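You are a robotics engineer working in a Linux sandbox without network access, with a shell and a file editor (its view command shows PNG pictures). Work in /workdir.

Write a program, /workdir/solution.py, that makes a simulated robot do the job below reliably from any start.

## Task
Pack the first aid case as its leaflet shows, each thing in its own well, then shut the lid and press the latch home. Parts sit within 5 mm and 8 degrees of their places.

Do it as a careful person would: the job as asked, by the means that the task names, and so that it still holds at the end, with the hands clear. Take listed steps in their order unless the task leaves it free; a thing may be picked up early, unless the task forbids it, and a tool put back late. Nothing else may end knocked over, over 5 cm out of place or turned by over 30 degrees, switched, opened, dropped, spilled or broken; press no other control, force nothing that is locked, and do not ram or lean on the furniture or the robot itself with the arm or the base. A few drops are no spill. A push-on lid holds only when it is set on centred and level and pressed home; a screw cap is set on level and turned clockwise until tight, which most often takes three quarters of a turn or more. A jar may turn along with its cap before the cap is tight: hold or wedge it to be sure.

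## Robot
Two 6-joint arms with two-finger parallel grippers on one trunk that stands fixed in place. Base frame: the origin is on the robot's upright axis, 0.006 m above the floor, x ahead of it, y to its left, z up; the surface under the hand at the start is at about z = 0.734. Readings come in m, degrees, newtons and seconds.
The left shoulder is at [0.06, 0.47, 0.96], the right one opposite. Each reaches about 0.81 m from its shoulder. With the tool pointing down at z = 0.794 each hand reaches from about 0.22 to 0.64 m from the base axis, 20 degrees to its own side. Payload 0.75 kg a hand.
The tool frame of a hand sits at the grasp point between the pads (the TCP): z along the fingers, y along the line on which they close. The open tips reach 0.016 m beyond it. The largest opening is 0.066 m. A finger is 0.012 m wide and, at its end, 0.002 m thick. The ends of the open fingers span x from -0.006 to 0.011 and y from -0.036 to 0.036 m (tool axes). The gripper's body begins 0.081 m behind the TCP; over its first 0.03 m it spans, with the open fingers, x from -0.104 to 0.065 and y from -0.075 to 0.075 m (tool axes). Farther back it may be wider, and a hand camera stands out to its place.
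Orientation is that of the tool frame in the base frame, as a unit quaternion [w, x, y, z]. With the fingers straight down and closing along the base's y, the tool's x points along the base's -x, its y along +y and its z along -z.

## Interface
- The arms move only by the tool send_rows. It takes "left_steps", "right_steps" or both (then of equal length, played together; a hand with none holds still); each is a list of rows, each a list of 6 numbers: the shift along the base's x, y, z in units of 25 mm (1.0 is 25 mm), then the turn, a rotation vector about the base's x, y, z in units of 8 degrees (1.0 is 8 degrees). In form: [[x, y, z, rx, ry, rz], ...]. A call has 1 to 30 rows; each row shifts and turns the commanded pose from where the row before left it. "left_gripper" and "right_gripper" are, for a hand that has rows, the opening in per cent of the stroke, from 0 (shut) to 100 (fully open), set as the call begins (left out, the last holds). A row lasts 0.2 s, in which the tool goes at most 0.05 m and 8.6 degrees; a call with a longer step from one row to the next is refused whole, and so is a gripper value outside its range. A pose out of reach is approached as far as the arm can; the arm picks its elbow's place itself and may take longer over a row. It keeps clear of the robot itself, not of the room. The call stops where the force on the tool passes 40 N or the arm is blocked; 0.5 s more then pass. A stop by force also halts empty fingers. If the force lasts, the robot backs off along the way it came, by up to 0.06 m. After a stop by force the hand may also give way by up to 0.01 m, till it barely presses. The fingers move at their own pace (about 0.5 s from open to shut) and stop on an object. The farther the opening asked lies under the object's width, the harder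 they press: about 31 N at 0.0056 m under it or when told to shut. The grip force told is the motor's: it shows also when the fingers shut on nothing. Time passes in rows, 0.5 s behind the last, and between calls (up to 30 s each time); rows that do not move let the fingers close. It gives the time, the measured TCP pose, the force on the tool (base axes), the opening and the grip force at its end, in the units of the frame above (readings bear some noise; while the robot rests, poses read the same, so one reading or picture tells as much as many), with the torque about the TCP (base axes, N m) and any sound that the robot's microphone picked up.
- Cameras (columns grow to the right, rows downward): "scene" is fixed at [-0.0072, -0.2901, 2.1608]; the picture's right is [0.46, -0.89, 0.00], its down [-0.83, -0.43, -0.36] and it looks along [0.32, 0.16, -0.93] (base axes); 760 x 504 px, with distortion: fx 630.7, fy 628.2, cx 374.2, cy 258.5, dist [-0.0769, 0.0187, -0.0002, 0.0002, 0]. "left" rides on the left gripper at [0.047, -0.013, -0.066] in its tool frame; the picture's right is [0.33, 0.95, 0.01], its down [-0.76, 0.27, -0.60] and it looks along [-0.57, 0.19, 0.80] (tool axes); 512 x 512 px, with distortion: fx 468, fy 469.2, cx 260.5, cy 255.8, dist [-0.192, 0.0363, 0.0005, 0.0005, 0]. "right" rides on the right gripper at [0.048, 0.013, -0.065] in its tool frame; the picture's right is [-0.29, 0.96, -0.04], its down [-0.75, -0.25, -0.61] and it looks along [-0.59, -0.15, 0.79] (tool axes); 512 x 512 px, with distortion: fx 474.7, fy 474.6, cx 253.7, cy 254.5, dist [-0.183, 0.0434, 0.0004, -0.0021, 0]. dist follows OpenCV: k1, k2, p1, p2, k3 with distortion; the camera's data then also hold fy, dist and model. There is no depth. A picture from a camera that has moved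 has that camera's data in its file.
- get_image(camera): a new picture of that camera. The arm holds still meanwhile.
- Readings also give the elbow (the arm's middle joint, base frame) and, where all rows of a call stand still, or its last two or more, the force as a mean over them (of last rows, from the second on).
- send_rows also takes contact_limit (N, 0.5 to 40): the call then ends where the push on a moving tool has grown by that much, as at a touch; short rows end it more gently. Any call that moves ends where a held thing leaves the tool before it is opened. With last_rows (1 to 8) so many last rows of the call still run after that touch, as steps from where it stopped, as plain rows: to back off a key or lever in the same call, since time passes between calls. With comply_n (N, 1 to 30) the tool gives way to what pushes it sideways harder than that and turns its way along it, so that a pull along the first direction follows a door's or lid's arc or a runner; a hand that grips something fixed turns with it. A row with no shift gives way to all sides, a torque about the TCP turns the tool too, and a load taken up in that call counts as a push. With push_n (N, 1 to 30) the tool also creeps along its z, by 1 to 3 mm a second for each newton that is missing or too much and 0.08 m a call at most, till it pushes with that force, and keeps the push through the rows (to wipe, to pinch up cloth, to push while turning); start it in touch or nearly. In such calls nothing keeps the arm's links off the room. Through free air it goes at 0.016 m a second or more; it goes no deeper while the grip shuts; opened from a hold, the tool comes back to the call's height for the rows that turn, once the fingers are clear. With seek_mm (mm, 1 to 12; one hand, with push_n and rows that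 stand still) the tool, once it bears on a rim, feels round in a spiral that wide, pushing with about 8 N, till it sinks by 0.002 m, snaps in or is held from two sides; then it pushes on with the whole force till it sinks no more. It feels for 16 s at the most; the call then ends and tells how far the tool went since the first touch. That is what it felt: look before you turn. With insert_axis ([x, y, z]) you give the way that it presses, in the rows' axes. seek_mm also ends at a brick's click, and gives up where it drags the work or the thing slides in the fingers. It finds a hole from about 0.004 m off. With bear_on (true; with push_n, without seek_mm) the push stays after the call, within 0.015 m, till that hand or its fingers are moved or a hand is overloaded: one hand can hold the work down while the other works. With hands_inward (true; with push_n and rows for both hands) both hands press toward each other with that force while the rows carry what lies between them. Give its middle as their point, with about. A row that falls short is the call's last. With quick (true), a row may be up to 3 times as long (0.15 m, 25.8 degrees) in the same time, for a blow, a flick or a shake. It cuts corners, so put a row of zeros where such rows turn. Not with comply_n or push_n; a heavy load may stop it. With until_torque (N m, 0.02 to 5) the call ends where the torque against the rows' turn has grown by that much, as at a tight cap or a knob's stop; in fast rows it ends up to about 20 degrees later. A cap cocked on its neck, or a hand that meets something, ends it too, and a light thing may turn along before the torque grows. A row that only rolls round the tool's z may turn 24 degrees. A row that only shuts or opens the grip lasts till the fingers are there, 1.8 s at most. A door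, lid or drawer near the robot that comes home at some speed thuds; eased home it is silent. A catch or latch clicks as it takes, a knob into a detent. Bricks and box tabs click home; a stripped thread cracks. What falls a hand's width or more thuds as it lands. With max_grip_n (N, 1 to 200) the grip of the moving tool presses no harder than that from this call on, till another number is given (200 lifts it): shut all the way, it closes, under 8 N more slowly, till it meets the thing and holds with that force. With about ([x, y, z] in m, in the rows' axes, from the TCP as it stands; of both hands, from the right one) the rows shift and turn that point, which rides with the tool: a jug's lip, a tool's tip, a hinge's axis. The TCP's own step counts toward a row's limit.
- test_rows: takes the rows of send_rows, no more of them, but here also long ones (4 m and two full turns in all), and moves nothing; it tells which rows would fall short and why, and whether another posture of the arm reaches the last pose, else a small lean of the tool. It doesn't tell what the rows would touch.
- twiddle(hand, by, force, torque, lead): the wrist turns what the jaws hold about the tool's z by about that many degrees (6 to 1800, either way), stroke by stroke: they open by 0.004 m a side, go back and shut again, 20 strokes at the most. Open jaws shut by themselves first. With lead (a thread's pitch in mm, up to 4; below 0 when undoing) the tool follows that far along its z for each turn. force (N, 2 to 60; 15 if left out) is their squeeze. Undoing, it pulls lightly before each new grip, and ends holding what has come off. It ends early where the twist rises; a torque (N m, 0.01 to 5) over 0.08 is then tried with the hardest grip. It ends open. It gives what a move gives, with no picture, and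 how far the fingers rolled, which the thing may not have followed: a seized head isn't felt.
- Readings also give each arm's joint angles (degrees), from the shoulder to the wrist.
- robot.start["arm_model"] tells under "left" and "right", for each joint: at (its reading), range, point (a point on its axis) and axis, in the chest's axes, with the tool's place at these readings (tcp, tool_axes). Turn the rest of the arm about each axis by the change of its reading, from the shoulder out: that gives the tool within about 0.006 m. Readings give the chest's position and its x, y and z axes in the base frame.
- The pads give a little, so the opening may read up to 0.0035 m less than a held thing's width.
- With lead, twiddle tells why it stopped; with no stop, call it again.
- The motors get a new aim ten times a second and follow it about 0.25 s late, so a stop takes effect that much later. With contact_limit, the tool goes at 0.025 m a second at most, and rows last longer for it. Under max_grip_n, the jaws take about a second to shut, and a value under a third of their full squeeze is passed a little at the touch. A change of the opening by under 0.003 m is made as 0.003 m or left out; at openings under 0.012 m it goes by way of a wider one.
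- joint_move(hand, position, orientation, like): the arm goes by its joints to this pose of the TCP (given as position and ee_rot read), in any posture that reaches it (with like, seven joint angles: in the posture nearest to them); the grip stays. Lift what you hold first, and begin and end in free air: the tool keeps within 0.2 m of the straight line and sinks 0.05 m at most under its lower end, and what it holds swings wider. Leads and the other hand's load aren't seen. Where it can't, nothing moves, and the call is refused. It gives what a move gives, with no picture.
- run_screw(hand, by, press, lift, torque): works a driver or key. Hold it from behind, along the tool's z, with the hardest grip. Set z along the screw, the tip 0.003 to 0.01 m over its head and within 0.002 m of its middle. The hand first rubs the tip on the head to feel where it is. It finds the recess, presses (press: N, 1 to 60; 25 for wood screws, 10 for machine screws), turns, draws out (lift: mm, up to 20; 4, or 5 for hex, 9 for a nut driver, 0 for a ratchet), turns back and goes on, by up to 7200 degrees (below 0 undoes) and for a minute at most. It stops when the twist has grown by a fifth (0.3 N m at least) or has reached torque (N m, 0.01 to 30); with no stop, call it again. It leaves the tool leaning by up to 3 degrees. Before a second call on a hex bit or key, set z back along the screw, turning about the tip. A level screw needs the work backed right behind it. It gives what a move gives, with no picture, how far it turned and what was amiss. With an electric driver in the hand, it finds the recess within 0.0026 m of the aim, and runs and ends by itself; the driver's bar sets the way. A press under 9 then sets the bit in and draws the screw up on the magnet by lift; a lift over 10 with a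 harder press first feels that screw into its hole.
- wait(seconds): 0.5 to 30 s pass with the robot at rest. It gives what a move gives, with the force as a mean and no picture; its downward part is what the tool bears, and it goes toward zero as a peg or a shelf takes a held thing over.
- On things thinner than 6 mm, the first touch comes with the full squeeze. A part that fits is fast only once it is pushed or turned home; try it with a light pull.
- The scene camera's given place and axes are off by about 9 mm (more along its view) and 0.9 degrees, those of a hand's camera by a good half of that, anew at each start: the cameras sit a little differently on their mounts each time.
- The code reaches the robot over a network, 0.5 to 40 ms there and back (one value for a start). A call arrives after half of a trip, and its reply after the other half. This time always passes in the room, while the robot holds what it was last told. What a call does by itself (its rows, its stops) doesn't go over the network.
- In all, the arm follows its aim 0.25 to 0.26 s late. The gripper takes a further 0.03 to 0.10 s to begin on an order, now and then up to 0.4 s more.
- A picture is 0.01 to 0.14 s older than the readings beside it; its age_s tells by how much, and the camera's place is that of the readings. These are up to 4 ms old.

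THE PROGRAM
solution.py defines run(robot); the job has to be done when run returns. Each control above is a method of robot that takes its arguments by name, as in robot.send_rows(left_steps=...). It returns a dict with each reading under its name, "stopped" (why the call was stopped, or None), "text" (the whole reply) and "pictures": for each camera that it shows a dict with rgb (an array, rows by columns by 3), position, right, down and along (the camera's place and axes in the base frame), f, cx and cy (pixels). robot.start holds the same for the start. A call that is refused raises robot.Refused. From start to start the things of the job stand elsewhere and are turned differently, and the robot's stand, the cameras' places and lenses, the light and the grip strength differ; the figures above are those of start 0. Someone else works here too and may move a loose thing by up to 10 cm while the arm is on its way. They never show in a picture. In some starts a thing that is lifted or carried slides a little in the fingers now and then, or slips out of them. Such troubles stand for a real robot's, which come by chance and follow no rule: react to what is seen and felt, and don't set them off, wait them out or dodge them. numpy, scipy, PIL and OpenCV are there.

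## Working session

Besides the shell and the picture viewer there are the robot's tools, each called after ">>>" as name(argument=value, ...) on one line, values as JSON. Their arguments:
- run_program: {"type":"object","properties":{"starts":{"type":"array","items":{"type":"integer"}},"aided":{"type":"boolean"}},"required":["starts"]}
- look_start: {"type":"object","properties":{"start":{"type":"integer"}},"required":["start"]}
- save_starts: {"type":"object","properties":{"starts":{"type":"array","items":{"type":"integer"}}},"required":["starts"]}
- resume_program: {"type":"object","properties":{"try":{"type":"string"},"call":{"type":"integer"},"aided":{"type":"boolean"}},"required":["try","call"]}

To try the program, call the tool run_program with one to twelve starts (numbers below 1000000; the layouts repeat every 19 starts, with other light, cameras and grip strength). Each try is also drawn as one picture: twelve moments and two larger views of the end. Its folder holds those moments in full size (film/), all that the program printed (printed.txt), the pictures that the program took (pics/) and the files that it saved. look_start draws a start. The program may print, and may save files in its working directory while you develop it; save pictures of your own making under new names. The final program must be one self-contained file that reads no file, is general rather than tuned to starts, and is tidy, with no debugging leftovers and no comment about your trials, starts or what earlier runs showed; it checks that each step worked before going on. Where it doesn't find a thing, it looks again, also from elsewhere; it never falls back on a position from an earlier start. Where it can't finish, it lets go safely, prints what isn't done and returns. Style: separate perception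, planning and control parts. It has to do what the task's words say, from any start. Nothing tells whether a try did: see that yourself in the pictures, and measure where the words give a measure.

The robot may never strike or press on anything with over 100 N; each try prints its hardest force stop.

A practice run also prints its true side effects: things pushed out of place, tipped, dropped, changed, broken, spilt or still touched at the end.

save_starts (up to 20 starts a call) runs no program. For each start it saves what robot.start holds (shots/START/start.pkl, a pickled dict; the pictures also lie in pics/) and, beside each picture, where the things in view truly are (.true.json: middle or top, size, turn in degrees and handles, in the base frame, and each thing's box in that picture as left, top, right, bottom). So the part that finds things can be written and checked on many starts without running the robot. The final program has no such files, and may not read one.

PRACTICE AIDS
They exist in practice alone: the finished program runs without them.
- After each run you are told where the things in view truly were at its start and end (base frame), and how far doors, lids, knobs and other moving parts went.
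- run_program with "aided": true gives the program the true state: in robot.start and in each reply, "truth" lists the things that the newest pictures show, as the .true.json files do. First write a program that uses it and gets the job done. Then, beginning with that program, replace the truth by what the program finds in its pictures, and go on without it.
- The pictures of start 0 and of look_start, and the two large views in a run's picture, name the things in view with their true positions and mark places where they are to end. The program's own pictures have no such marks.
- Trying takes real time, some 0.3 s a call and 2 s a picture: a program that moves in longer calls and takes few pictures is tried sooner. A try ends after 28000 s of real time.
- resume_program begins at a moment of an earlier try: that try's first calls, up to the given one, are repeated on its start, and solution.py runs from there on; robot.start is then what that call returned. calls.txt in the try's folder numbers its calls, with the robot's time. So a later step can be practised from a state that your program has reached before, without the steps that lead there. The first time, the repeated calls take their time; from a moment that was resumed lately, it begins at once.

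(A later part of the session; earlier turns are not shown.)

View /workdir/tmp/m0.png

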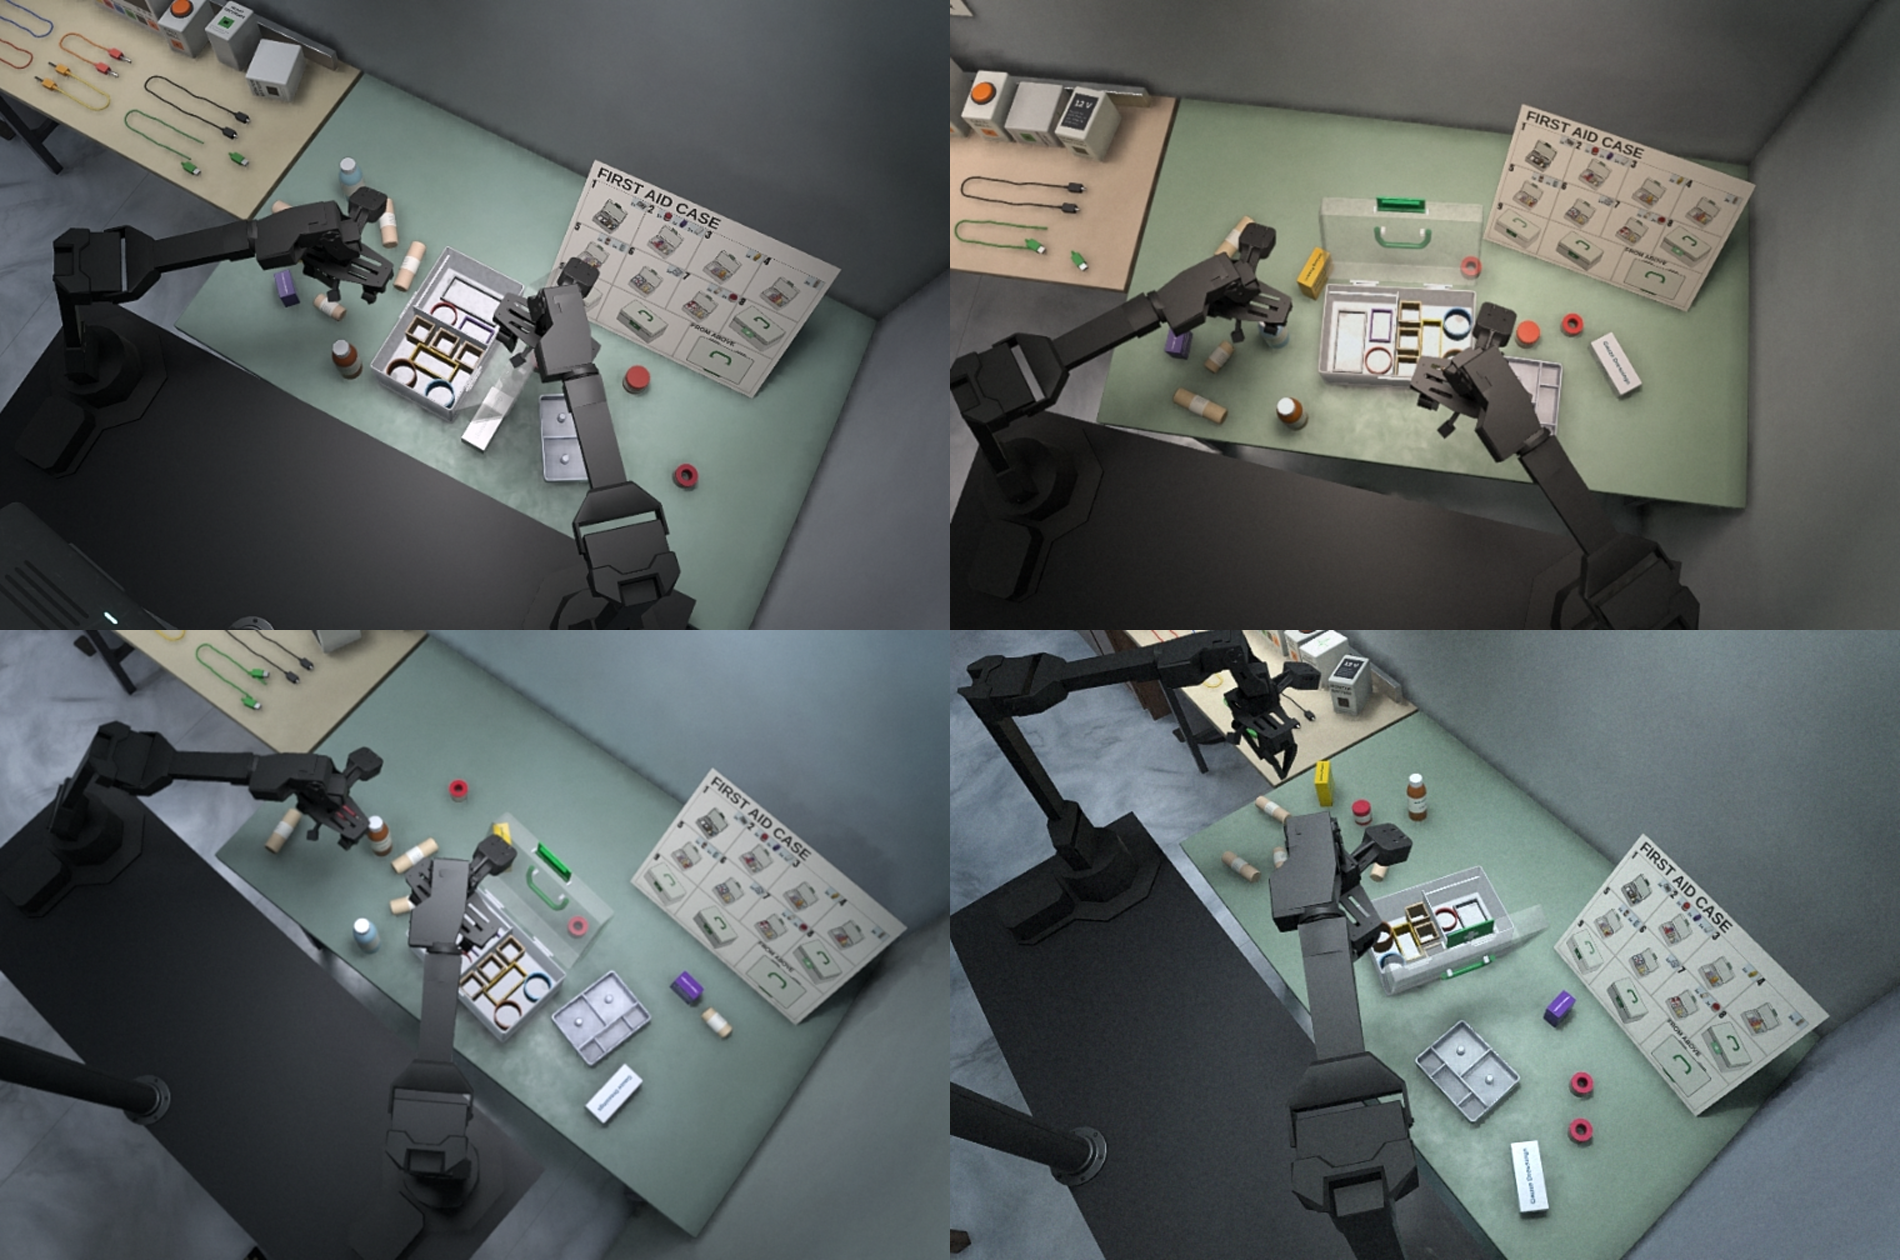

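View /workdir/tmp/m1.png

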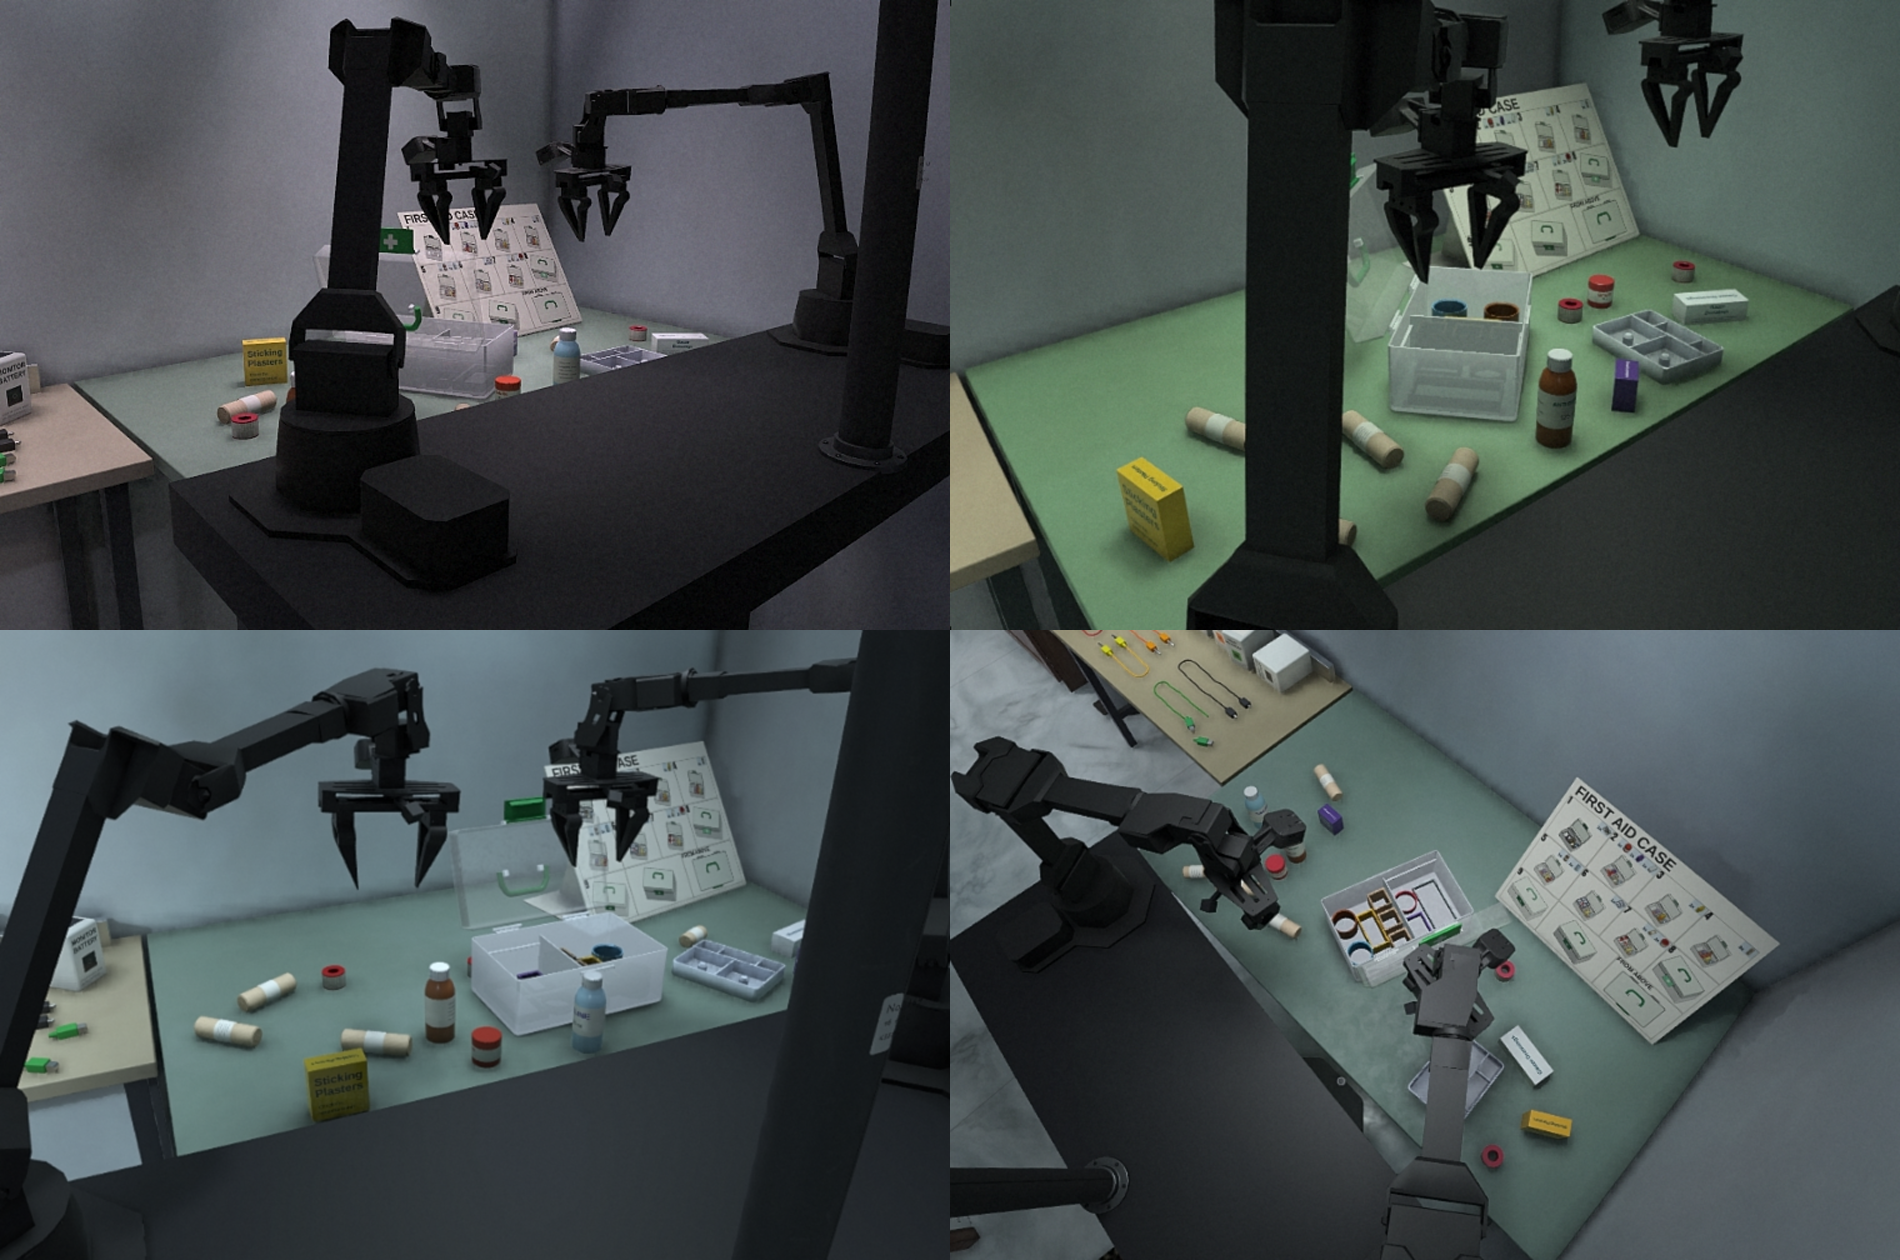

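```bash
cd /workdir; python3 -c "
import cv2,numpy as np
ims=[cv2.resize(cv2.imread(f'shots/{s}/pics/000_scene.png'),(633,420),interpolation=cv2.INTER_AREA) for s in range(8,20)]
cv2.imwrite('tmp/m2.png',np.vstack([np.hstack(ims[3*i:3*i+3]) for i in range(4)]))
"; grep -E "START|first aid case" tmp/survey.txt
```

```text
START 0 [-0.0072 -0.2901  2.1608] 630.7 (504, 760, 3) [0.3411, 0.0973, 1.032] [0.3635, -0.2073, 1.0504]
   first aid case [0.419, -0.032, 0.784] [0.275, 0.182, 0.099] 177.0 0 [0.734, 0.833]
START 1 [ 0.0807 -0.1956  2.1619] 637.1 (504, 760, 3) [0.3848, 0.1623, 0.9703] [0.295, -0.1971, 1.1018]
   first aid case [0.46, -0.057, 0.784] [0.269, 0.178, 0.097] -80.0 0 [0.736, 0.832]
START 2 [ 0.0788 -0.543   2.2512] 637.1 (504, 760, 3) [0.352, 0.0382, 0.9838] [0.3341, -0.2526, 1.1109]
   first aid case [0.398, -0.271, 0.797] [0.264, 0.175, 0.095] -95.0 0 [0.749, 0.844]
START 3 [ 0.1199 -0.4902  1.7337] 467.7 (504, 760, 3) [0.392, 0.2735, 1.0612] [0.2746, -0.0941, 1.0739]
   first aid case [0.487, -0.024, 0.782] [0.258, 0.17, 0.093] 161.0 0 [0.736, 0.828]
START 4 [-0.5471  0.8169  1.1555] 630.7 (504, 760, 3) [0.333, 0.1207, 1.0317] [0.3216, -0.1466, 1.0206]
   first aid case [0.541, 0.026, 0.791] [0.259, 0.171, 0.093] 31.0 0 [0.745, 0.838]
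START 5 [-0.2102  0.594   1.295 ] 637.1 (504, 760, 3) [0.3263, 0.1383, 1.0147] [0.3025, -0.1847, 1.0968]
   first aid case [0.523, -0.054, 0.791] [0.263, 0.174, 0.094] -49.0 0 [0.744, 0.838]
START 6 [-0.4478  0.299   1.3236] 630.7 (504, 760, 3) [0.3489, 0.0599, 1.0189] [0.4001, -0.2359, 0.991]
   first aid case [0.47, -0.245, 0.781] [0.251, 0.166, 0.09] -88.0 0 [0.736, 0.826]
START 7 [ 0.1908 -0.3019  1.8337] 445.4 (504, 760, 3) [0.264, 0.1216, 1.0805] [0.386, -0.1609, 0.9841]
   first aid case [0.5, 0.062, 0.796] [0.262, 0.173, 0.094] 165.0 0 [0.749, 0.844]
START 8 [-0.2859  0.5593  2.0239] 630.7 (504, 760, 3) [0.3504, 0.2282, 1.0231] [0.3441, -0.0832, 1.0263]
   first aid case [0.524, 0.003, 0.788] [0.25, 0.165, 0.09] -30.0 0 [0.743, 0.833]
START 9 [0.2463 0.0107 1.8552] 561.6 (504, 760, 3) [0.3169, 0.1589, 1.0734] [0.3368, -0.1108, 1.0456]
   first aid case [0.383, -0.036, 0.788] [0.255, 0.169, 0.092] -84.0 0 [0.743, 0.834]
START 10 [-0.0715  0.6212  1.9652] 622.0 (504, 760, 3) [0.3299, 0.13, 1.0595] [0.3343, -0.1168, 1.0014]
   first aid case [0.57, -0.007, 0.794] [0.271, 0.179, 0.097] -4.0 0 [0.745, 0.842]
START 11 [ 0.2031 -0.2151  1.8201] 515.4 (504, 760, 3) [0.3481, 0.233, 1.0652] [0.3462, -0.0727, 0.9724]
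   first aid case [0.47, 0.072, 0.786] [0.26, 0.172, 0.093] -96.0 0 [0.74, 0.833]
START 12 [-0.2485  0.5391  1.3454] 618.3 (504, 760, 3) [0.3312, 0.127, 0.9934] [0.337, -0.1093, 1.0322]
   first aid case [0.469, -0.17, 0.78] [0.261, 0.173, 0.094] -89.0 0 [0.733, 0.827]
START 13 [0.1295 1.0294 1.6539] 637.1 (504, 760, 3) [0.3252, 0.141, 1.0354] [0.3279, -0.1322, 0.9855]
   first aid case [0.518, 0.025, 0.797] [0.262, 0.173, 0.094] -178.0 0 [0.75, 0.844]
START 14 [-0.1815  0.8382  1.7969] 643.4 (504, 760, 3) [0.3314, 0.1252, 1.0127] [0.3232, -0.1453, 1.0372]
   first aid case [0.554, -0.038, 0.795] [0.252, 0.166, 0.09] 172.0 0 [0.749, 0.84]
START 15 [0.015  0.7768 1.2094] 573.8 (504, 760, 3) [0.274, 0.0972, 1.0779] [0.3077, -0.1756, 1.0678]
   first aid case [0.558, -0.021, 0.786] [0.257, 0.17, 0.092] -80.0 0 [0.74, 0.833]
START 16 [0.1716 0.7901 1.2583] 572.4 (504, 760, 3) [0.3137, 0.1641, 1.0698] [0.3904, -0.15, 0.9722]
   first aid case [0.515, -0.041, 0.783] [0.252, 0.167, 0.091] 4.0 0 [0.738, 0.828]
START 17 [ 0.0382 -0.122   1.8933] 586.8 (504, 760, 3) [0.3436, 0.0864, 0.9695] [0.3734, -0.1879, 1.0129]
   first aid case [0.594, -0.108, 0.782] [0.258, 0.171, 0.093] 79.0 0 [0.736, 0.828]
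START 18 [ 0.1989 -0.4114  1.8593] 518.2 (504, 760, 3) [0.4295, 0.301, 1.0113] [0.3461, -0.0716, 0.9654]
   first aid case [0.466, -0.052, 0.778] [0.256, 0.169, 0.092] -89.0 0 [0.732, 0.824]
START 19 [-0.0254 -0.1953  2.1686] 656.4 (504, 760, 3) [0.3753, 0.1861, 1.0046] [0.2641, -0.1208, 1.0921]
   first aid case [0.419, -0.032, 0.784] [0.275, 0.182, 0.099] 177.0 0 [0.734, 0.833]
```

View /workdir/tmp/m2.png

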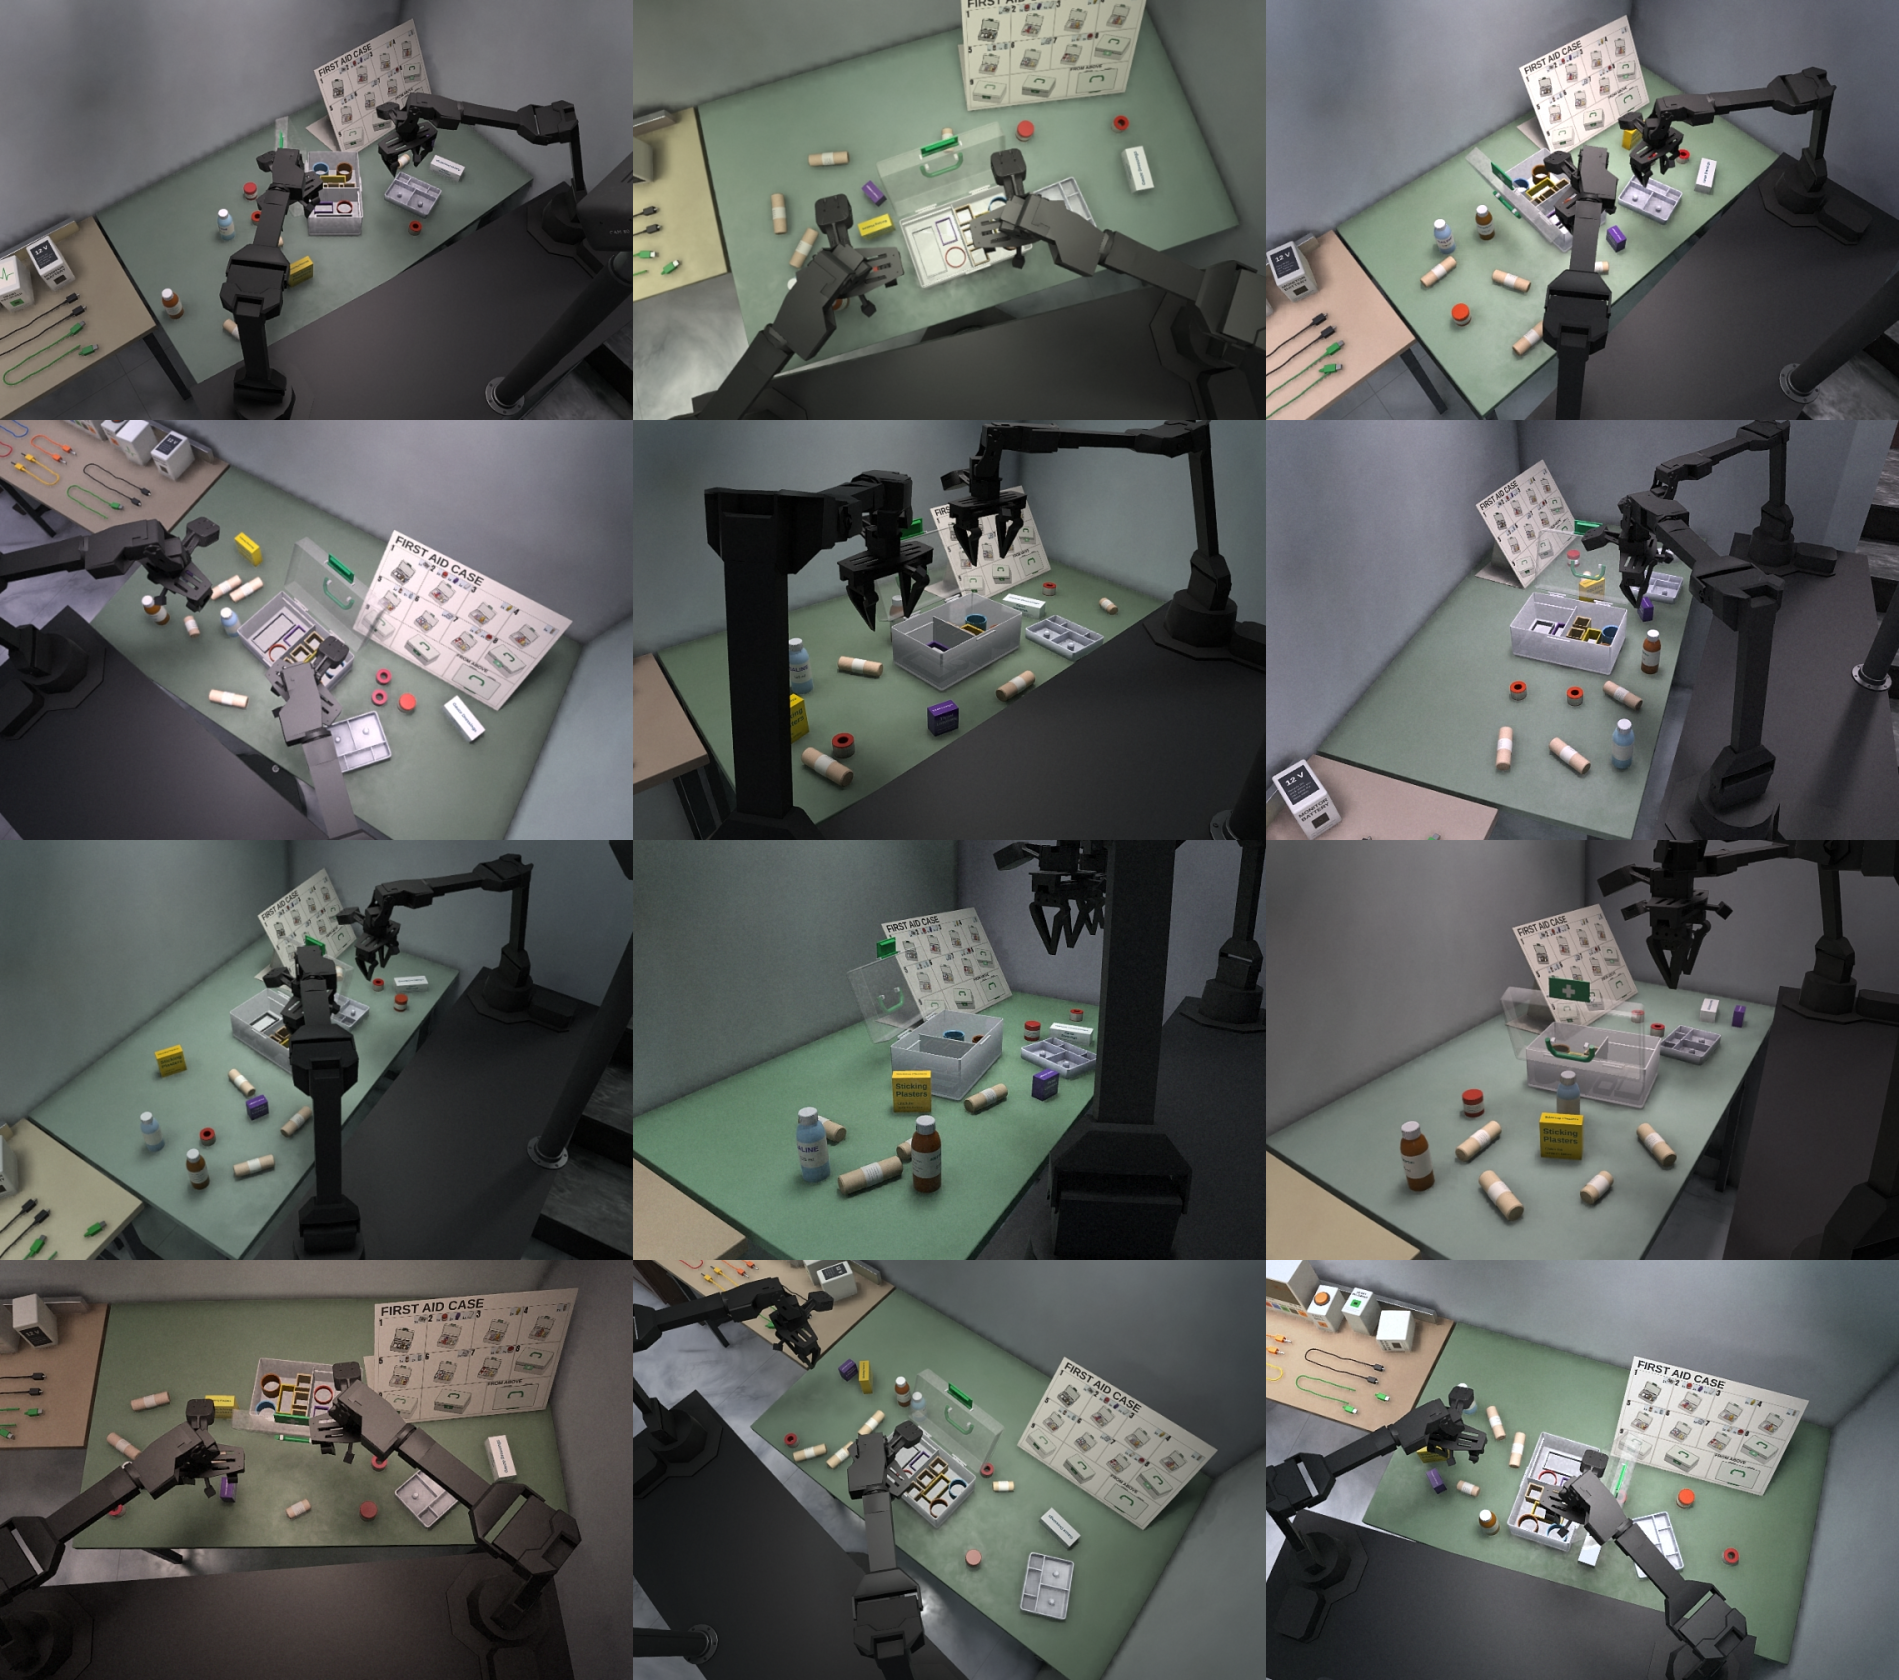

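```bash
cd /workdir; cat > tmp/a.py <<'E'
import pickle,numpy as np,cv2
d=pickle.load(open('shots/1/start.pkl','rb'))
p=d['pictures']['scene']
K=np.array([[p['f'],0,p['cx']],[0,p['fy'],p['cy']],[0,0,1]])
R=np.array([p['right'],p['down'],p['along']]).T
for u,z in [((428,193),.736),((590,248),.736),((457,84),.95),((643,146),.95),((184,79),.736),((117,338),.736),((637,405),.736),((640,130),.736)]:
    n=cv2.undistortPoints(np.array([[u]],float),K,p['dist'])[0,0]
    r=R@[n[0],n[1],1]; print(u,(p['position']+r*(z-p['position'][2])/r[2]).round(3))
E
python3 tmp/a.py; sed -n '120,400p' tmp/survey.txt | grep -v -E "lid|latch|handle" | awk '{ if ($1=="START") printf "\n%s %s:", $1,$2; else { s=$0; sub(/\].*/,"",s); gsub(/ +/," ",s); gsub(/(crepe|plaster|small|lift out|first aid|lozenge|dressing|carton|bottle|bandage|tape|balm) /,"",s); sub(/, [0-9.]+$/,"",s); printf "%s]", s } }'
```

```text
(428, 193) [ 0.709 -0.175  0.736]
(590, 248) [ 0.657 -0.583  0.736]
(457, 84) [ 0.889 -0.19   0.95 ]
(643, 146) [ 0.832 -0.615  0.95 ]
(184, 79) [0.892 0.517 0.736]
(117, 338) [0.199 0.45  0.736]
(637, 405) [ 0.311 -0.736  0.736]
(640, 130) [ 1.009 -0.678  0.736]

START 7: case [0.5, 0.062] tray [0.373, -0.251] long [0.295, 0.355] long [0.313, 0.228] long [0.614, 0.446] reel [0.327, -0.397] reel [0.593, -0.161] purple [0.55, 0.352] red pot [0.385, 0.334] short [0.248, 0.448] antiseptic [0.442, 0.342] saline [0.436, 0.468] white [0.499, -0.309] yellow [0.432, -0.42]
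START 8: case [0.524, 0.003] tray [0.411, -0.217] long [0.276, 0.437] long [0.401, 0.339] long [0.478, 0.252] reel [0.309, -0.148] reel [0.573, 0.231] purple [0.565, -0.389] red pot [0.67, 0.206] short [0.54, -0.272] antiseptic [0.419, 0.555] saline [0.574, 0.33] white [0.44, -0.376] yellow [0.342, 0.222]
START 9: case [0.383, -0.036] tray [0.383, -0.276] long [0.447, 0.335] long [0.54, 0.38] long [0.646, 0.238] reel [0.359, 0.166] reel [0.567, -0.475] purple [0.532, 0.147] red pot [0.6, -0.239] short [0.624, -0.053] antiseptic [0.309, 0.277] saline [0.357, 0.341] white [0.445, -0.48] yellow [0.45, 0.154]
START 10: case [0.57, -0.007] tray [0.386, -0.228] long [0.323, 0.316] long [0.475, 0.244] long [0.634, 0.36] reel [0.416, -0.434] reel [0.486, -0.353] purple [0.36, -0.043] red pot [0.489, 0.398] short [0.342, 0.056] antiseptic [0.641, 0.187] saline [0.685, 0.293] white [0.317, -0.414] yellow [0.579, -0.379]
START 11: case [0.47, 0.072] tray [0.38, -0.185] long [0.267, 0.13] long [0.492, 0.358] long [0.525, 0.306] reel [0.508, -0.166] reel [0.559, -0.142] purple [0.451, 0.488] red pot [0.537, -0.228] short [0.348, 0.346] antiseptic [0.316, 0.435] saline [0.417, 0.254] white [0.594, -0.361] yellow [0.617, 0.377]
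START 12: case [0.469, -0.17] tray [0.334, -0.397] long [0.283, -0.155] long [0.348, 0.256] long [0.564, 0.034] reel [0.374, 0.206] reel [0.529, -0.605] purple [0.3, 0.036] red pot [0.591, -0.292] short [0.351, -0.632] antiseptic [0.612, -0.116] saline [0.594, 0.16] white [0.503, -0.454] yellow [0.47, 0.262]
START 13: case [0.518, 0.025] tray [0.372, -0.304] long [0.335, 0.169] long [0.389, 0.374] long [0.525, 0.402] reel [0.438, 0.209] reel [0.569, 0.236] purple [0.366, -0.165] red pot [0.653, -0.361] short [0.58, -0.271] antiseptic [0.299, 0.045] saline [0.285, 0.341] white [0.389, -0.481] yellow [0.529, -0.178]
START 14: case [0.554, -0.038] tray [0.478, -0.234] long [0.338, 0.188] long [0.343, 0.348] long [0.535, 0.163] reel [0.448, -0.417] reel [0.488, 0.346] purple [0.441, 0.212] red pot [0.34, -0.364] short [0.588, -0.401] antiseptic [0.422, 0.445] saline [0.582, 0.43] white [0.36, -0.471] yellow [0.729, 0.225]
START 15: case [0.558, -0.021] tray [0.368, -0.194] long [0.41, 0.068] long [0.43, 0.37] long [0.595, 0.321] reel [0.446, -0.501] reel [0.604, -0.292] purple [0.33, -0.031] red pot [0.486, -0.292] short [0.425, 0.272] antiseptic [0.358, 0.326] saline [0.512, 0.406] white [0.398, -0.338] yellow [0.516, 0.164]
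START 16: case [0.515, -0.041] tray [0.359, -0.284] long [0.325, 0.137] long [0.503, 0.354] long [0.608, 0.257] reel [0.456, -0.333] reel [0.533, -0.405] purple [0.268, -0.502] red pot [0.68, 0.171] short [0.378, 0.276] antiseptic [0.639, 0.375] saline [0.493, 0.135] white [0.355, -0.528] yellow [0.469, 0.212]
START 17: case [0.594, -0.108] tray [0.344, -0.391] long [0.461, 0.147] long [0.519, 0.361] long [0.641, 0.299] reel [0.36, 0.37] reel [0.427, -0.272] purple [0.383, 0.096] red pot [0.305, -0.231] short [0.326, -0.067] antiseptic [0.441, 0.247] saline [0.428, 0.307] white [0.414, -0.571] yellow [0.596, 0.107]
START 18: case [0.466, -0.052] tray [0.474, -0.49] long [0.294, 0.239] long [0.353, 0.166] long [0.479, 0.178] reel [0.28, 0.311] reel [0.604, -0.167] purple [0.556, 0.37] red pot [0.395, -0.308] short [0.601, -0.231] antiseptic [0.606, 0.17] saline [0.603, 0.1] white [0.612, -0.419] yellow [0.571, 0.299]
START 19: case [0.419, -0.032] tray [0.355, -0.318] long [0.513, 0.373] long [0.522, 0.114] long [0.587, 0.2] reel [0.38, -0.525] reel [0.46, -0.199] purple [0.368, 0.301] red pot [0.504, -0.375] short [0.375, 0.211] antiseptic [0.288, 0.116] saline [0.62, 0.296] white [0.312, -0.163] yellow [0.445, 0.336]
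```

```bash
cd /workdir; mkdir -p dev; cat > dev/base0.py <<'E'
import numpy as np, cv2, pickle, time, os
from scipy.spatial.transform import Rotation as Rot
def q2R(q): return Rot.from_quat([q[1],q[2],q[3],q[0]]).as_matrix()
def unit(v): v=np.array(v,float); return v/np.linalg.norm(v)
class B:
    def __init__(s,robot):
        s.r=robot; s.last=robot.start; s.cmd={h:s.pose(h) for h in('left','right')}
        s.cam={}
        for h in ('left','right'):
            p,R=s.pose(h); c=robot.start['pictures'][h] if h in robot.start['pictures'] else robot.get_image(camera=h)['pictures'][h]
            s.cam[h]=(R.T@(c['position']-p),R.T@np.array([c['right'],c['down'],c['along']]).T)
        s.log=[]
    def pose(s,h): return np.array(s.last[h+'_position']),q2R(s.last[h+'_ee_rot'])
    def move(s,h,p,R,grip=None,step=0.03,**kw):
        p0,R0=s.cmd[h]
        d=np.array(p)-p0; w=np.degrees(Rot.from_matrix(R@R0.T).as_rotvec())
        n=int(max(np.linalg.norm(d)/step,np.linalg.norm(w)/7))+1
        row=[float(x) for x in list(d/n/.025)+list(w/n/8)]
        while n>0:
            a={h+'_steps':[row]*min(n,30)}; n-=30
            if grip is not None: a[h+'_gripper']=grip
            t=time.time(); s.last=s.r.send_rows(**a,**kw)
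        s.cmd[h]=(np.array(p),R)
        pm,Rm=s.pose(h)
        print('move',h,np.round(p,4),'err mm',((pm-p)*1e3).round(1),'deg',np.degrees(Rot.from_matrix(Rm@R.T).as_rotvec()).round(2),s.last['stopped'],list(s.last['pictures']),'%.2fs'%(time.time()-t),s.last[h+'_force'])
    def camto(s,h,pos,target,down):
        z=unit(np.array(target)-pos); x=unit(np.cross(down,z)); Rc=np.array([x,np.cross(z,x),z]).T
        R=Rc@s.cam[h][1].T; R=Rot.from_matrix(R).as_matrix()
        s.move(h,np.array(pos)-R@s.cam[h][0],R)
    def pic(s,c):
        t=time.time(); o=s.r.get_image(camera=c); s.log.append(o); print('pic',c,'%.2fs'%(time.time()-t)); return o
E
cat dev/base0.py > solution.py; cat >> solution.py <<'E'
def run(robot):
    print(os.getcwd(), dir(robot), cv2.__version__, np.__version__)
    b=B(robot)
    D=np.diag([-1.,1,-1])
    b.move('left',[.3,.4,1.1],D)
    print(b.last['text']); print(b.last.keys()); print(b.last.get('truth'))
    n=unit([-.75,.1,.65])
    c=np.array([.77,-.39,.85])
    b.camto('right',c+n*.48,c,[0,0,1]); o=b.pic('right'); print(o['text'],o.keys(),o.get('truth'))
    u=unit([.18,-.02,.214]); r=unit([-.052,-.408,0])
    for a,e in [(-.11,.06),(.11,.06),(.11,-.03),(-.11,-.03)]:
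        t=c+a*r+e*u
        b.camto('right',t+n*.24,t+u*-.04,[0,0,1]); b.pic('right')
    b.move('right',[.3,-.3,1.1],D)
    b.pic('scene')
    t=np.array([.46,-.057,.76])
    b.camto('right',[.38,-.12,1.13],t-[.06,0,0],[1,0,0]); b.pic('right')
    b.camto('right',[.33,-.15,1.0],t-[.04,0.05,0],[1,0,0]); b.pic('right')
    b.move('right',[.3,-.35,1.1],D)
    b.camto('left',[.35,0.05,1.0],t+[-.04,0.05,0],[1,0,0]); b.pic('left')
    pickle.dump(b.log,open('log.pkl','wb'))
E
```

```text
(no output)
```

>>> run_program(starts=[1], aided=true)

```text
start 1: the program ran to its end; ended at 25 s after 20 calls; force stops 0; side effects: none; picture: runs/003_start1/film.png
truly, at the start (base frame, m): first aid case middle [0.46, -0.057, 0.784], turned -80.0 degrees; white dressing carton middle [0.505, -0.453, 0.754], turned 130.0 degrees; purple lozenge carton middle [0.364, 0.341, 0.761], turned -84.0 degrees; yellow plaster carton middle [0.547, 0.125, 0.775], turned 77.0 degrees; small saline bottle middle [0.421, 0.17, 0.795], turned 67.0 degrees; small antiseptic bottle middle [0.28, 0.094, 0.795], turned 39.0 degrees; red balm pot middle [0.525, -0.284, 0.758], turned 18.0 degrees; long crepe bandage middle [0.46, 0.305, 0.75]; long crepe bandage middle [0.26, 0.269, 0.75]; long crepe bandage middle [0.589, 0.304, 0.75]; lift out tray middle [0.401, -0.305, 0.75], turned -85.0 degrees; short crepe bandage middle [0.357, 0.263, 0.748]; plaster tape reel middle [0.565, -0.363, 0.749], turned -148.0 degrees; plaster tape reel middle [0.634, -0.154, 0.749], turned -99.0 degrees; case lid middle [0.601, -0.032, 0.907], turned to 110.0 degrees (shut 0.0, open 110.0); green latch middle [0.615, -0.029, 1.007], turned to 70.0 degrees (shut 0.0, open 80.0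)
truly, at the end (base frame, m): first aid case middle [0.46, -0.057, 0.784], turned -80.0 degrees; white dressing carton middle [0.505, -0.453, 0.754], turned 130.0 degrees; purple lozenge carton middle [0.364, 0.341, 0.761], turned -84.0 degrees; yellow plaster carton middle [0.547, 0.125, 0.775], turned 77.0 degrees; small saline bottle middle [0.421, 0.17, 0.795], turned 67.0 degrees; small antiseptic bottle middle [0.28, 0.094, 0.795], turned 39.0 degrees; red balm pot middle [0.525, -0.284, 0.758], turned 18.0 degrees; long crepe bandage middle [0.46, 0.305, 0.75]; long crepe bandage middle [0.26, 0.269, 0.75]; long crepe bandage middle [0.589, 0.304, 0.75]; lift out tray middle [0.401, -0.305, 0.75], turned -85.0 degrees; short crepe bandage middle [0.357, 0.263, 0.748]; plaster tape reel middle [0.565, -0.363, 0.749], turned -148.0 degrees; plaster tape reel middle [0.634, -0.154, 0.749], turned -99.0 degrees; case lid middle [0.601, -0.032, 0.907], turned to 110.0 degrees (shut 0.0, open 110.0); green case handle middle [0.607, -0.032, 0.878], turned to 0.0 degrees (shut 0.0, open 90.0)
truly, parts that move: case lid turns from 0 (shut) to 110 (open) degrees: 110 at the start, 110 to 110 on the way, 110 at the end; green latch turns from 0 (shut) to 80 (open) degrees: 70 at the start, 70 to 70 on the way, 70 at the end; green case handle turns from 0 (shut) to 90 (open) degrees: 0 at the start, 0 to 0 on the way, 0 at the end
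748], [0.255, 0.32, 0.752]], 'top_z': 0.764}, {'name': 'long crepe bandage', 'centre': [0.589, 0.304, 0.75], 'corners': [[0.538, 0.308, 0.752], [0.63, 0.272, 0.748], [0.64, 0.3, 0.752], [0.548, 0.335, 0.748]], 'top_z': 0.764}, {'name': 'lift out tray', 'centre': [0.401, -0.305, 0.75], 'size': [0.121, 0.155, 0.028], 'yaw': -85.0, 'tilt': 0, 'foot_top_z': [0.736, 0.764]}, {'name': 'short crepe bandage', 'centre': [0.357, 0.263, 0.748], 'corners': [[0.324, 0.262, 0.748], [0.378, 0.238, 0.754], [0.389, 0.263, 0.748], [0.335, 0.287, 0.754]], 'top_z': 0.761}, {'name': 'plaster tape reel', 'centre': [0.565, -0.363, 0.749], 'size': [0.039, 0.039, 0.027], 'yaw': -148.0, 'tilt': 0, 'foot_top_z': [0.736, 0.763]}, {'name': 'plaster tape reel', 'centre': [0.634, -0.154, 0.749], 'size': [0.039, 0.039, 0.027], 'yaw': -99.0, 'tilt': 0, 'foot_top_z': [0.736, 0.763]}, {'name': 'green latch', 'centre': [0.615, -0.029, 1.007], 'handles': [[0.617, -0.029, 1.026]], 'moves': 'turns', 'axis': [-0.18, 0.98, 0.0], 'pivot': [0.611, -0.03, 0.992], 'now': 70.0, 'shut_open': [0.0, 80.0]}, {'name': 'case lid', 'centre': [0.601, -0.032, 0.907], 'handles': [[0.62, -0.114, 0.992]], 'moves': 'turns', 'axis': [-0.18, 0.98, 0.0], 'pivot': [0.543, -0.042, 0.835], 'now': 110.0, 'shut_open': [0.0, 110.0]}]
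move right [ 0.6876 -0.2659  0.9881] err mm [-105.7  -38.8   54.2] deg [-0.47 -4.18  0.12] None [] 0.92s [-9.6, -2.8, -2.3]
pic right 0.80s
move right [ 0.6598 -0.4841  0.9881] err mm [-100.7  -38.1   38.6] deg [ 0.36 -2.13  0.01] None [] 1.21s [22.4, -2.2, 6.0]
pic right 0.55s
move right [ 0.602  -0.4777  0.9194] err mm [-105.4  -39.5   44.3] deg [ 0.51 -2.46  0.12] None [] 0.75s [15.5, -0.5, 0.7]
pic right 0.53s
move right [ 0.6298 -0.2595  0.9194] err mm [-107.5  -43.5   56.2] deg [ 0.11 -4.23  0.12] None [] 1.14s [-14.6, -5.8, -4.0]
pic right 0.72s
move right [ 0.3 -0.3  1.1] err mm [-102.8  -36.6   53.7] deg [-1.83 -3.78  0.34] None [] 1.64s [2.4, 0.9, -5.6]
pic scene 0.63s
move right [ 0.3783 -0.1053  1.0525] err mm [-104.8  -42.2   57.2] deg [-0.26 -4.67 -1.87] None [] 1.15s [-10.1, -9.7, -6.6]
pic right 0.53s
move right [ 0.3517 -0.1352  0.9256] err mm [-104.8  -37.9   50.8] deg [-0.57 -2.92 -1.13] None [] 0.93s [8.5, 9.5, 0.5]
pic right 0.57s
move right [ 0.3  -0.35  1.1 ] err mm [-104.1  -35.7   53.4] deg [-1.26 -3.67  0.57] None [] 1.30s [0.9, 2.2, -5.8]
move left [0.3838 0.0428 0.9248] err mm [-0.8  3.2  2.7] deg [ 0.14 -0.34  0.68] None [] 2.01s [-14.3, 14.6, -2.8]
pic left 0.60s
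```

```bash
cd /workdir; ls runs/003_start1 runs/003_start1/*/; cut -c1-900 runs/003_start1/printed.txt | head -60; cat runs/003_start1/calls.txt | cut -c1-200| head -30; python3 -c "
import cv2,glob,numpy as np
f=sorted(glob.glob('runs/003_start1/pics/*t.png'));print(f)
ims=[cv2.imread(x) for x in f][-8:]
cv2.imwrite('tmp/v.png',np.vstack([np.hstack(ims[:4]),np.hstack(ims[4:8])]))"
```

```text
runs/003_start1:
calls.txt
film
film.png
log.pkl
pics
printed.txt
solution.py

runs/003_start1/film/:
00_0s.png
01_0s.png
02_6s.png
03_6s.png
04_12s.png
05_12s.png
06_15s.png
07_15s.png
08_22s.png
09_22s.png
10_25s.png
11_25s.png

runs/003_start1/pics/:
000_left.json
000_left.png
000_right.json
000_right.png
000_scene.json
000_scene.png
003_right.json
003_right.png
006_right.json
006_right.png
008_right.json
008_right.png
010_right.json
010_right.png
013_right.json
013_right.png
015_scene.json
015_scene.png
017_right.json
017_right.png
019_right.json
019_right.png
023_left.json
023_left.png
/workdir/runs/003_start1 ['Refused', '__class__', '__copy__', '__deepcopy__', '__delattr__', '__dict__', '__dir__', '__doc__', '__eq__', '__firstlineno__', '__format__', '__ge__', '__getattr__', '__getattribute__', '__getstate__', '__gt__', '__hash__', '__init__', '__init_subclass__', '__le__', '__lt__', '__module__', '__ne__', '__new__', '__reduce__', '__reduce_ex__', '__repr__', '__setattr__', '__sizeof__', '__static_attributes__', '__str__', '__subclasshook__', '__weakref__', '_answer', '_n', 'start'] 4.12.0 2.3.5
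move left [0.3 0.4 1.1] err mm [ 3.3 -3.8  2.9] deg [-0.34  0.23  0.11] None [] 1.39s [6.5, -1.7, 1.1]
clock: 2.6
left_position: [0.3033, 0.3962, 1.1029]
left_ee_rot: [-0.002, -0.001, 1.0, -0.003]
left_force: [6.5, -1.7, 1.1]
left_ft_torque: [0.0, -0.24, 0.03]
left_width: 0.066
left_gripper_force: 0.1
left_joint angles: [16.6, -19.2, 0.0, 101.6, 0.4, 97.8, 16.6]
left_elbow: [0.019, 0.4821, 1.263]
right_position: [0.2949, -0.197, 1.1018]
right_ee_rot: [-0.001, 0.0, 1.0, -0.004]
right_force: [1.7, 1.7, 3.4]
right_ft_torque: [-0.07, 0.17, 0.06]
right_width: 0.066
right_gripper_force: 0.0
right_joint angles: [49.4, 1.0, 0.0, 80.8, -0.2, 98.7, 49.3]
right_elbow: [0.1018, -0.4209, 1.2591]
left joints allow a turn about the tool's z of: [190.0, -150.0]
chest position: [-0.0001, -0.0001, 0.96]
chest axes: [[1.0, 0.0, 0.0], [0.0, 1.0, 0.0], [0.0, 0.0, 1.0]]
dict_keys(['stopped', 'text', 'clock', 'left_position', 'left_ee_rot', 'left_force', 'left_ft_torque', 'left_width', 'left_gripper_force', 'left_joint angles', 'left_elbow', 'right_position', 'right_ee_rot', 'right_force', 'right_ft_torque', 'right_width', 'right_gripper_force', 'right_joint angles', 'right_elbow', "left joints allow a turn about the tool's z of", 'chest position', 'chest axes', 'truth', 'pictures'])
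[{'name': 'first aid case', 'centre': [0.46, -0.057, 0.784], 'size': [0.269, 0.178, 0.097], 'yaw': -80.0, 'tilt': 0, 'foot_top_z': [0.736, 0.832]}, {'name': 'white dressing carton', 'centre': [0.505, -0.453, 0.754], 'size': [0.046, 0.11, 0.036], 'yaw': 130.0, 'tilt': 0, 'foot_top_z': [0.736, 0.772]}, {'name': 'purple lozenge carton', 'centre': [0.364, 0.341, 0.761], 'size': [0.03, 0.052, 0.05], 'yaw': -84.0, 'tilt': 0, 'foot_top_z': [0.736, 0.786]}, {'name': 'yellow plaster carton', 'centre': [0.547, 0.125, 0.775], 'size': [0.03, 0.075, 0.078], 'yaw': 77.0, 'tilt': 0, 'foot_top_z': [0.736, 0.813]}, {'name': 'small saline bottle', 'centre': [0.421, 0.17, 0.795], 'size': [0.045, 0.045, 0.119], 'yaw': 67.0, 'tilt': 0, 'foot_top_z': [0.736, 0.854]}, {'name': 'small antiseptic bottle', 'centre': [0.28, 0.094, 0.795], 'size': [0.045, 0.045, 0.119], 'yaw': 39.0, 'tilt': 0, 'foot_top_z': [0.736,
move right [ 0.4646 -0.3478  1.1071] err mm [-3.7  1.2  1. ] deg [ 0.37  0.41 -0.07] None [] 1.16s [-11.0, -2.9, -5.6]
pic right 0.61s
taken dict_keys(['stopped', 'text', 'taken', 'truth', 'pictures']) [{'name': 'first aid case', 'centre': [0.46, -0.057, 0.784], 'size': [0.269, 0.178, 0.097], 'yaw': -80.0, 'tilt': 0, 'foot_top_z': [0.736, 0.832]}, {'name': 'white dressing carton', 'centre': [0.505, -0.453, 0.754], 'size': [0.046, 0.11, 0.036], 'yaw': 130.0, 'tilt': 0, 'foot_top_z': [0.736, 0.772]}, {'name': 'purple lozenge carton', 'centre': [0.364, 0.341, 0.761], 'size': [0.03, 0.052, 0.05], 'yaw': -84.0, 'tilt': 0, 'foot_top_z': [0.736, 0.786]}, {'name': 'yellow plaster carton', 'centre': [0.547, 0.125, 0.775], 'size': [0.03, 0.075, 0.078], 'yaw': 77.0, 'tilt': 0, 'foot_top_z': [0.736, 0.813]}, {'name': 'small saline bottle', 'centre': [0.421, 0.17, 0.795], 'size': [0.045, 0.045, 0.119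], 'yaw': 67.0, 'tilt': 0, 'foot_top_z': [0.736, 0.854]}, {'name': 'small antiseptic bottle', 'centre': [0.28, 0.094, 0.795], 'size': [
move right [ 0.6876 -0.2659  0.9881] err mm [-105.7  -38.8   54.2] deg [-0.47 -4.18  0.12] None [] 0.92s [-9.6, -2.8, -2.3]
pic right 0.80s
move right [ 0.6598 -0.4841  0.9881] err mm [-100.7  -38.1   38.6] deg [ 0.36 -2.13  0.01] None [] 1.21s [22.4, -2.2, 6.0]
pic right 0.55s
move right [ 0.602  -0.4777  0.9194] err mm [-105.4  -39.5   44.3] deg [ 0.51 -2.46  0.12] None [] 0.75s [15.5, -0.5, 0.7]
pic right 0.53s
move right [ 0.6298 -0.2595  0.9194] err mm [-107.5  -43.5   56.2] deg [ 0.11 -4.23  0.12] None [] 1.14s [-14.6, -5.8, -4.0]
pic right 0.72s
move right [ 0.3 -0.3  1.1] err mm [-102.8  -36.6   53.7] deg [-1.83 -3.78  0.34] None [] 1.64s [2.4, 0.9, -5.6]
pic scene 0.63s
move right [ 0.3783 -0.1053  1.0525] err mm [-104.8  -42.2   57.2] deg [-0.26 -4.67 -1.87] None [] 1.15s [-10.1, -9.7, -6.6]
pic right 0.53s
move right [ 0.3517 -0.1352  0.9256] err mm [-104.8  -37.9   50.8] deg [-0.57 -2.92 -1.13] None [] 0.93s [8.5, 9.5, 0.5]
pic right 0.57s
move right [ 0.3  -0.35  1.1 ] err mm [-104.1  -35.7   53.4] deg [-1.26 -3.67  0.57] None [] 1.30s [0.9, 2.2, -5.8]
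move left [0.3838 0.0428 0.9248] err mm [-0.8  3.2  2.7] deg [ 0.14 -0.34  0.68] None [] 2.01s [-14.3, 14.6, -2.8]
pic left 0.60s
1 2.6 s send_rows
2 4.7 s send_rows
3 4.8 s get_image
4 6.3 s send_rows
5 6.4 s get_image
6 8.6 s send_rows
7 8.7 s get_image
8 10.0 s send_rows
9 10.0 s get_image
10 12.2 s send_rows
11 12.2 s get_image
12 15.4 s send_rows
13 15.4 s get_image
14 17.6 s send_rows
15 17.6 s get_image
16 19.1 s send_rows
17 19.2 s get_image
18 21.7 s send_rows
19 25.1 s send_rows
20 25.1 s get_image
['runs/003_start1/pics/000_left.png', 'runs/003_start1/pics/000_right.png', 'runs/003_start1/pics/003_right.png', 'runs/003_start1/pics/006_right.png', 'runs/003_start1/pics/008_right.png', 'runs/003_start1/pics/010_right.png', 'runs/003_start1/pics/013_right.png', 'runs/003_start1/pics/017_right.png', 'runs/003_start1/pics/019_right.png', 'runs/003_start1/pics/023_left.png']
```

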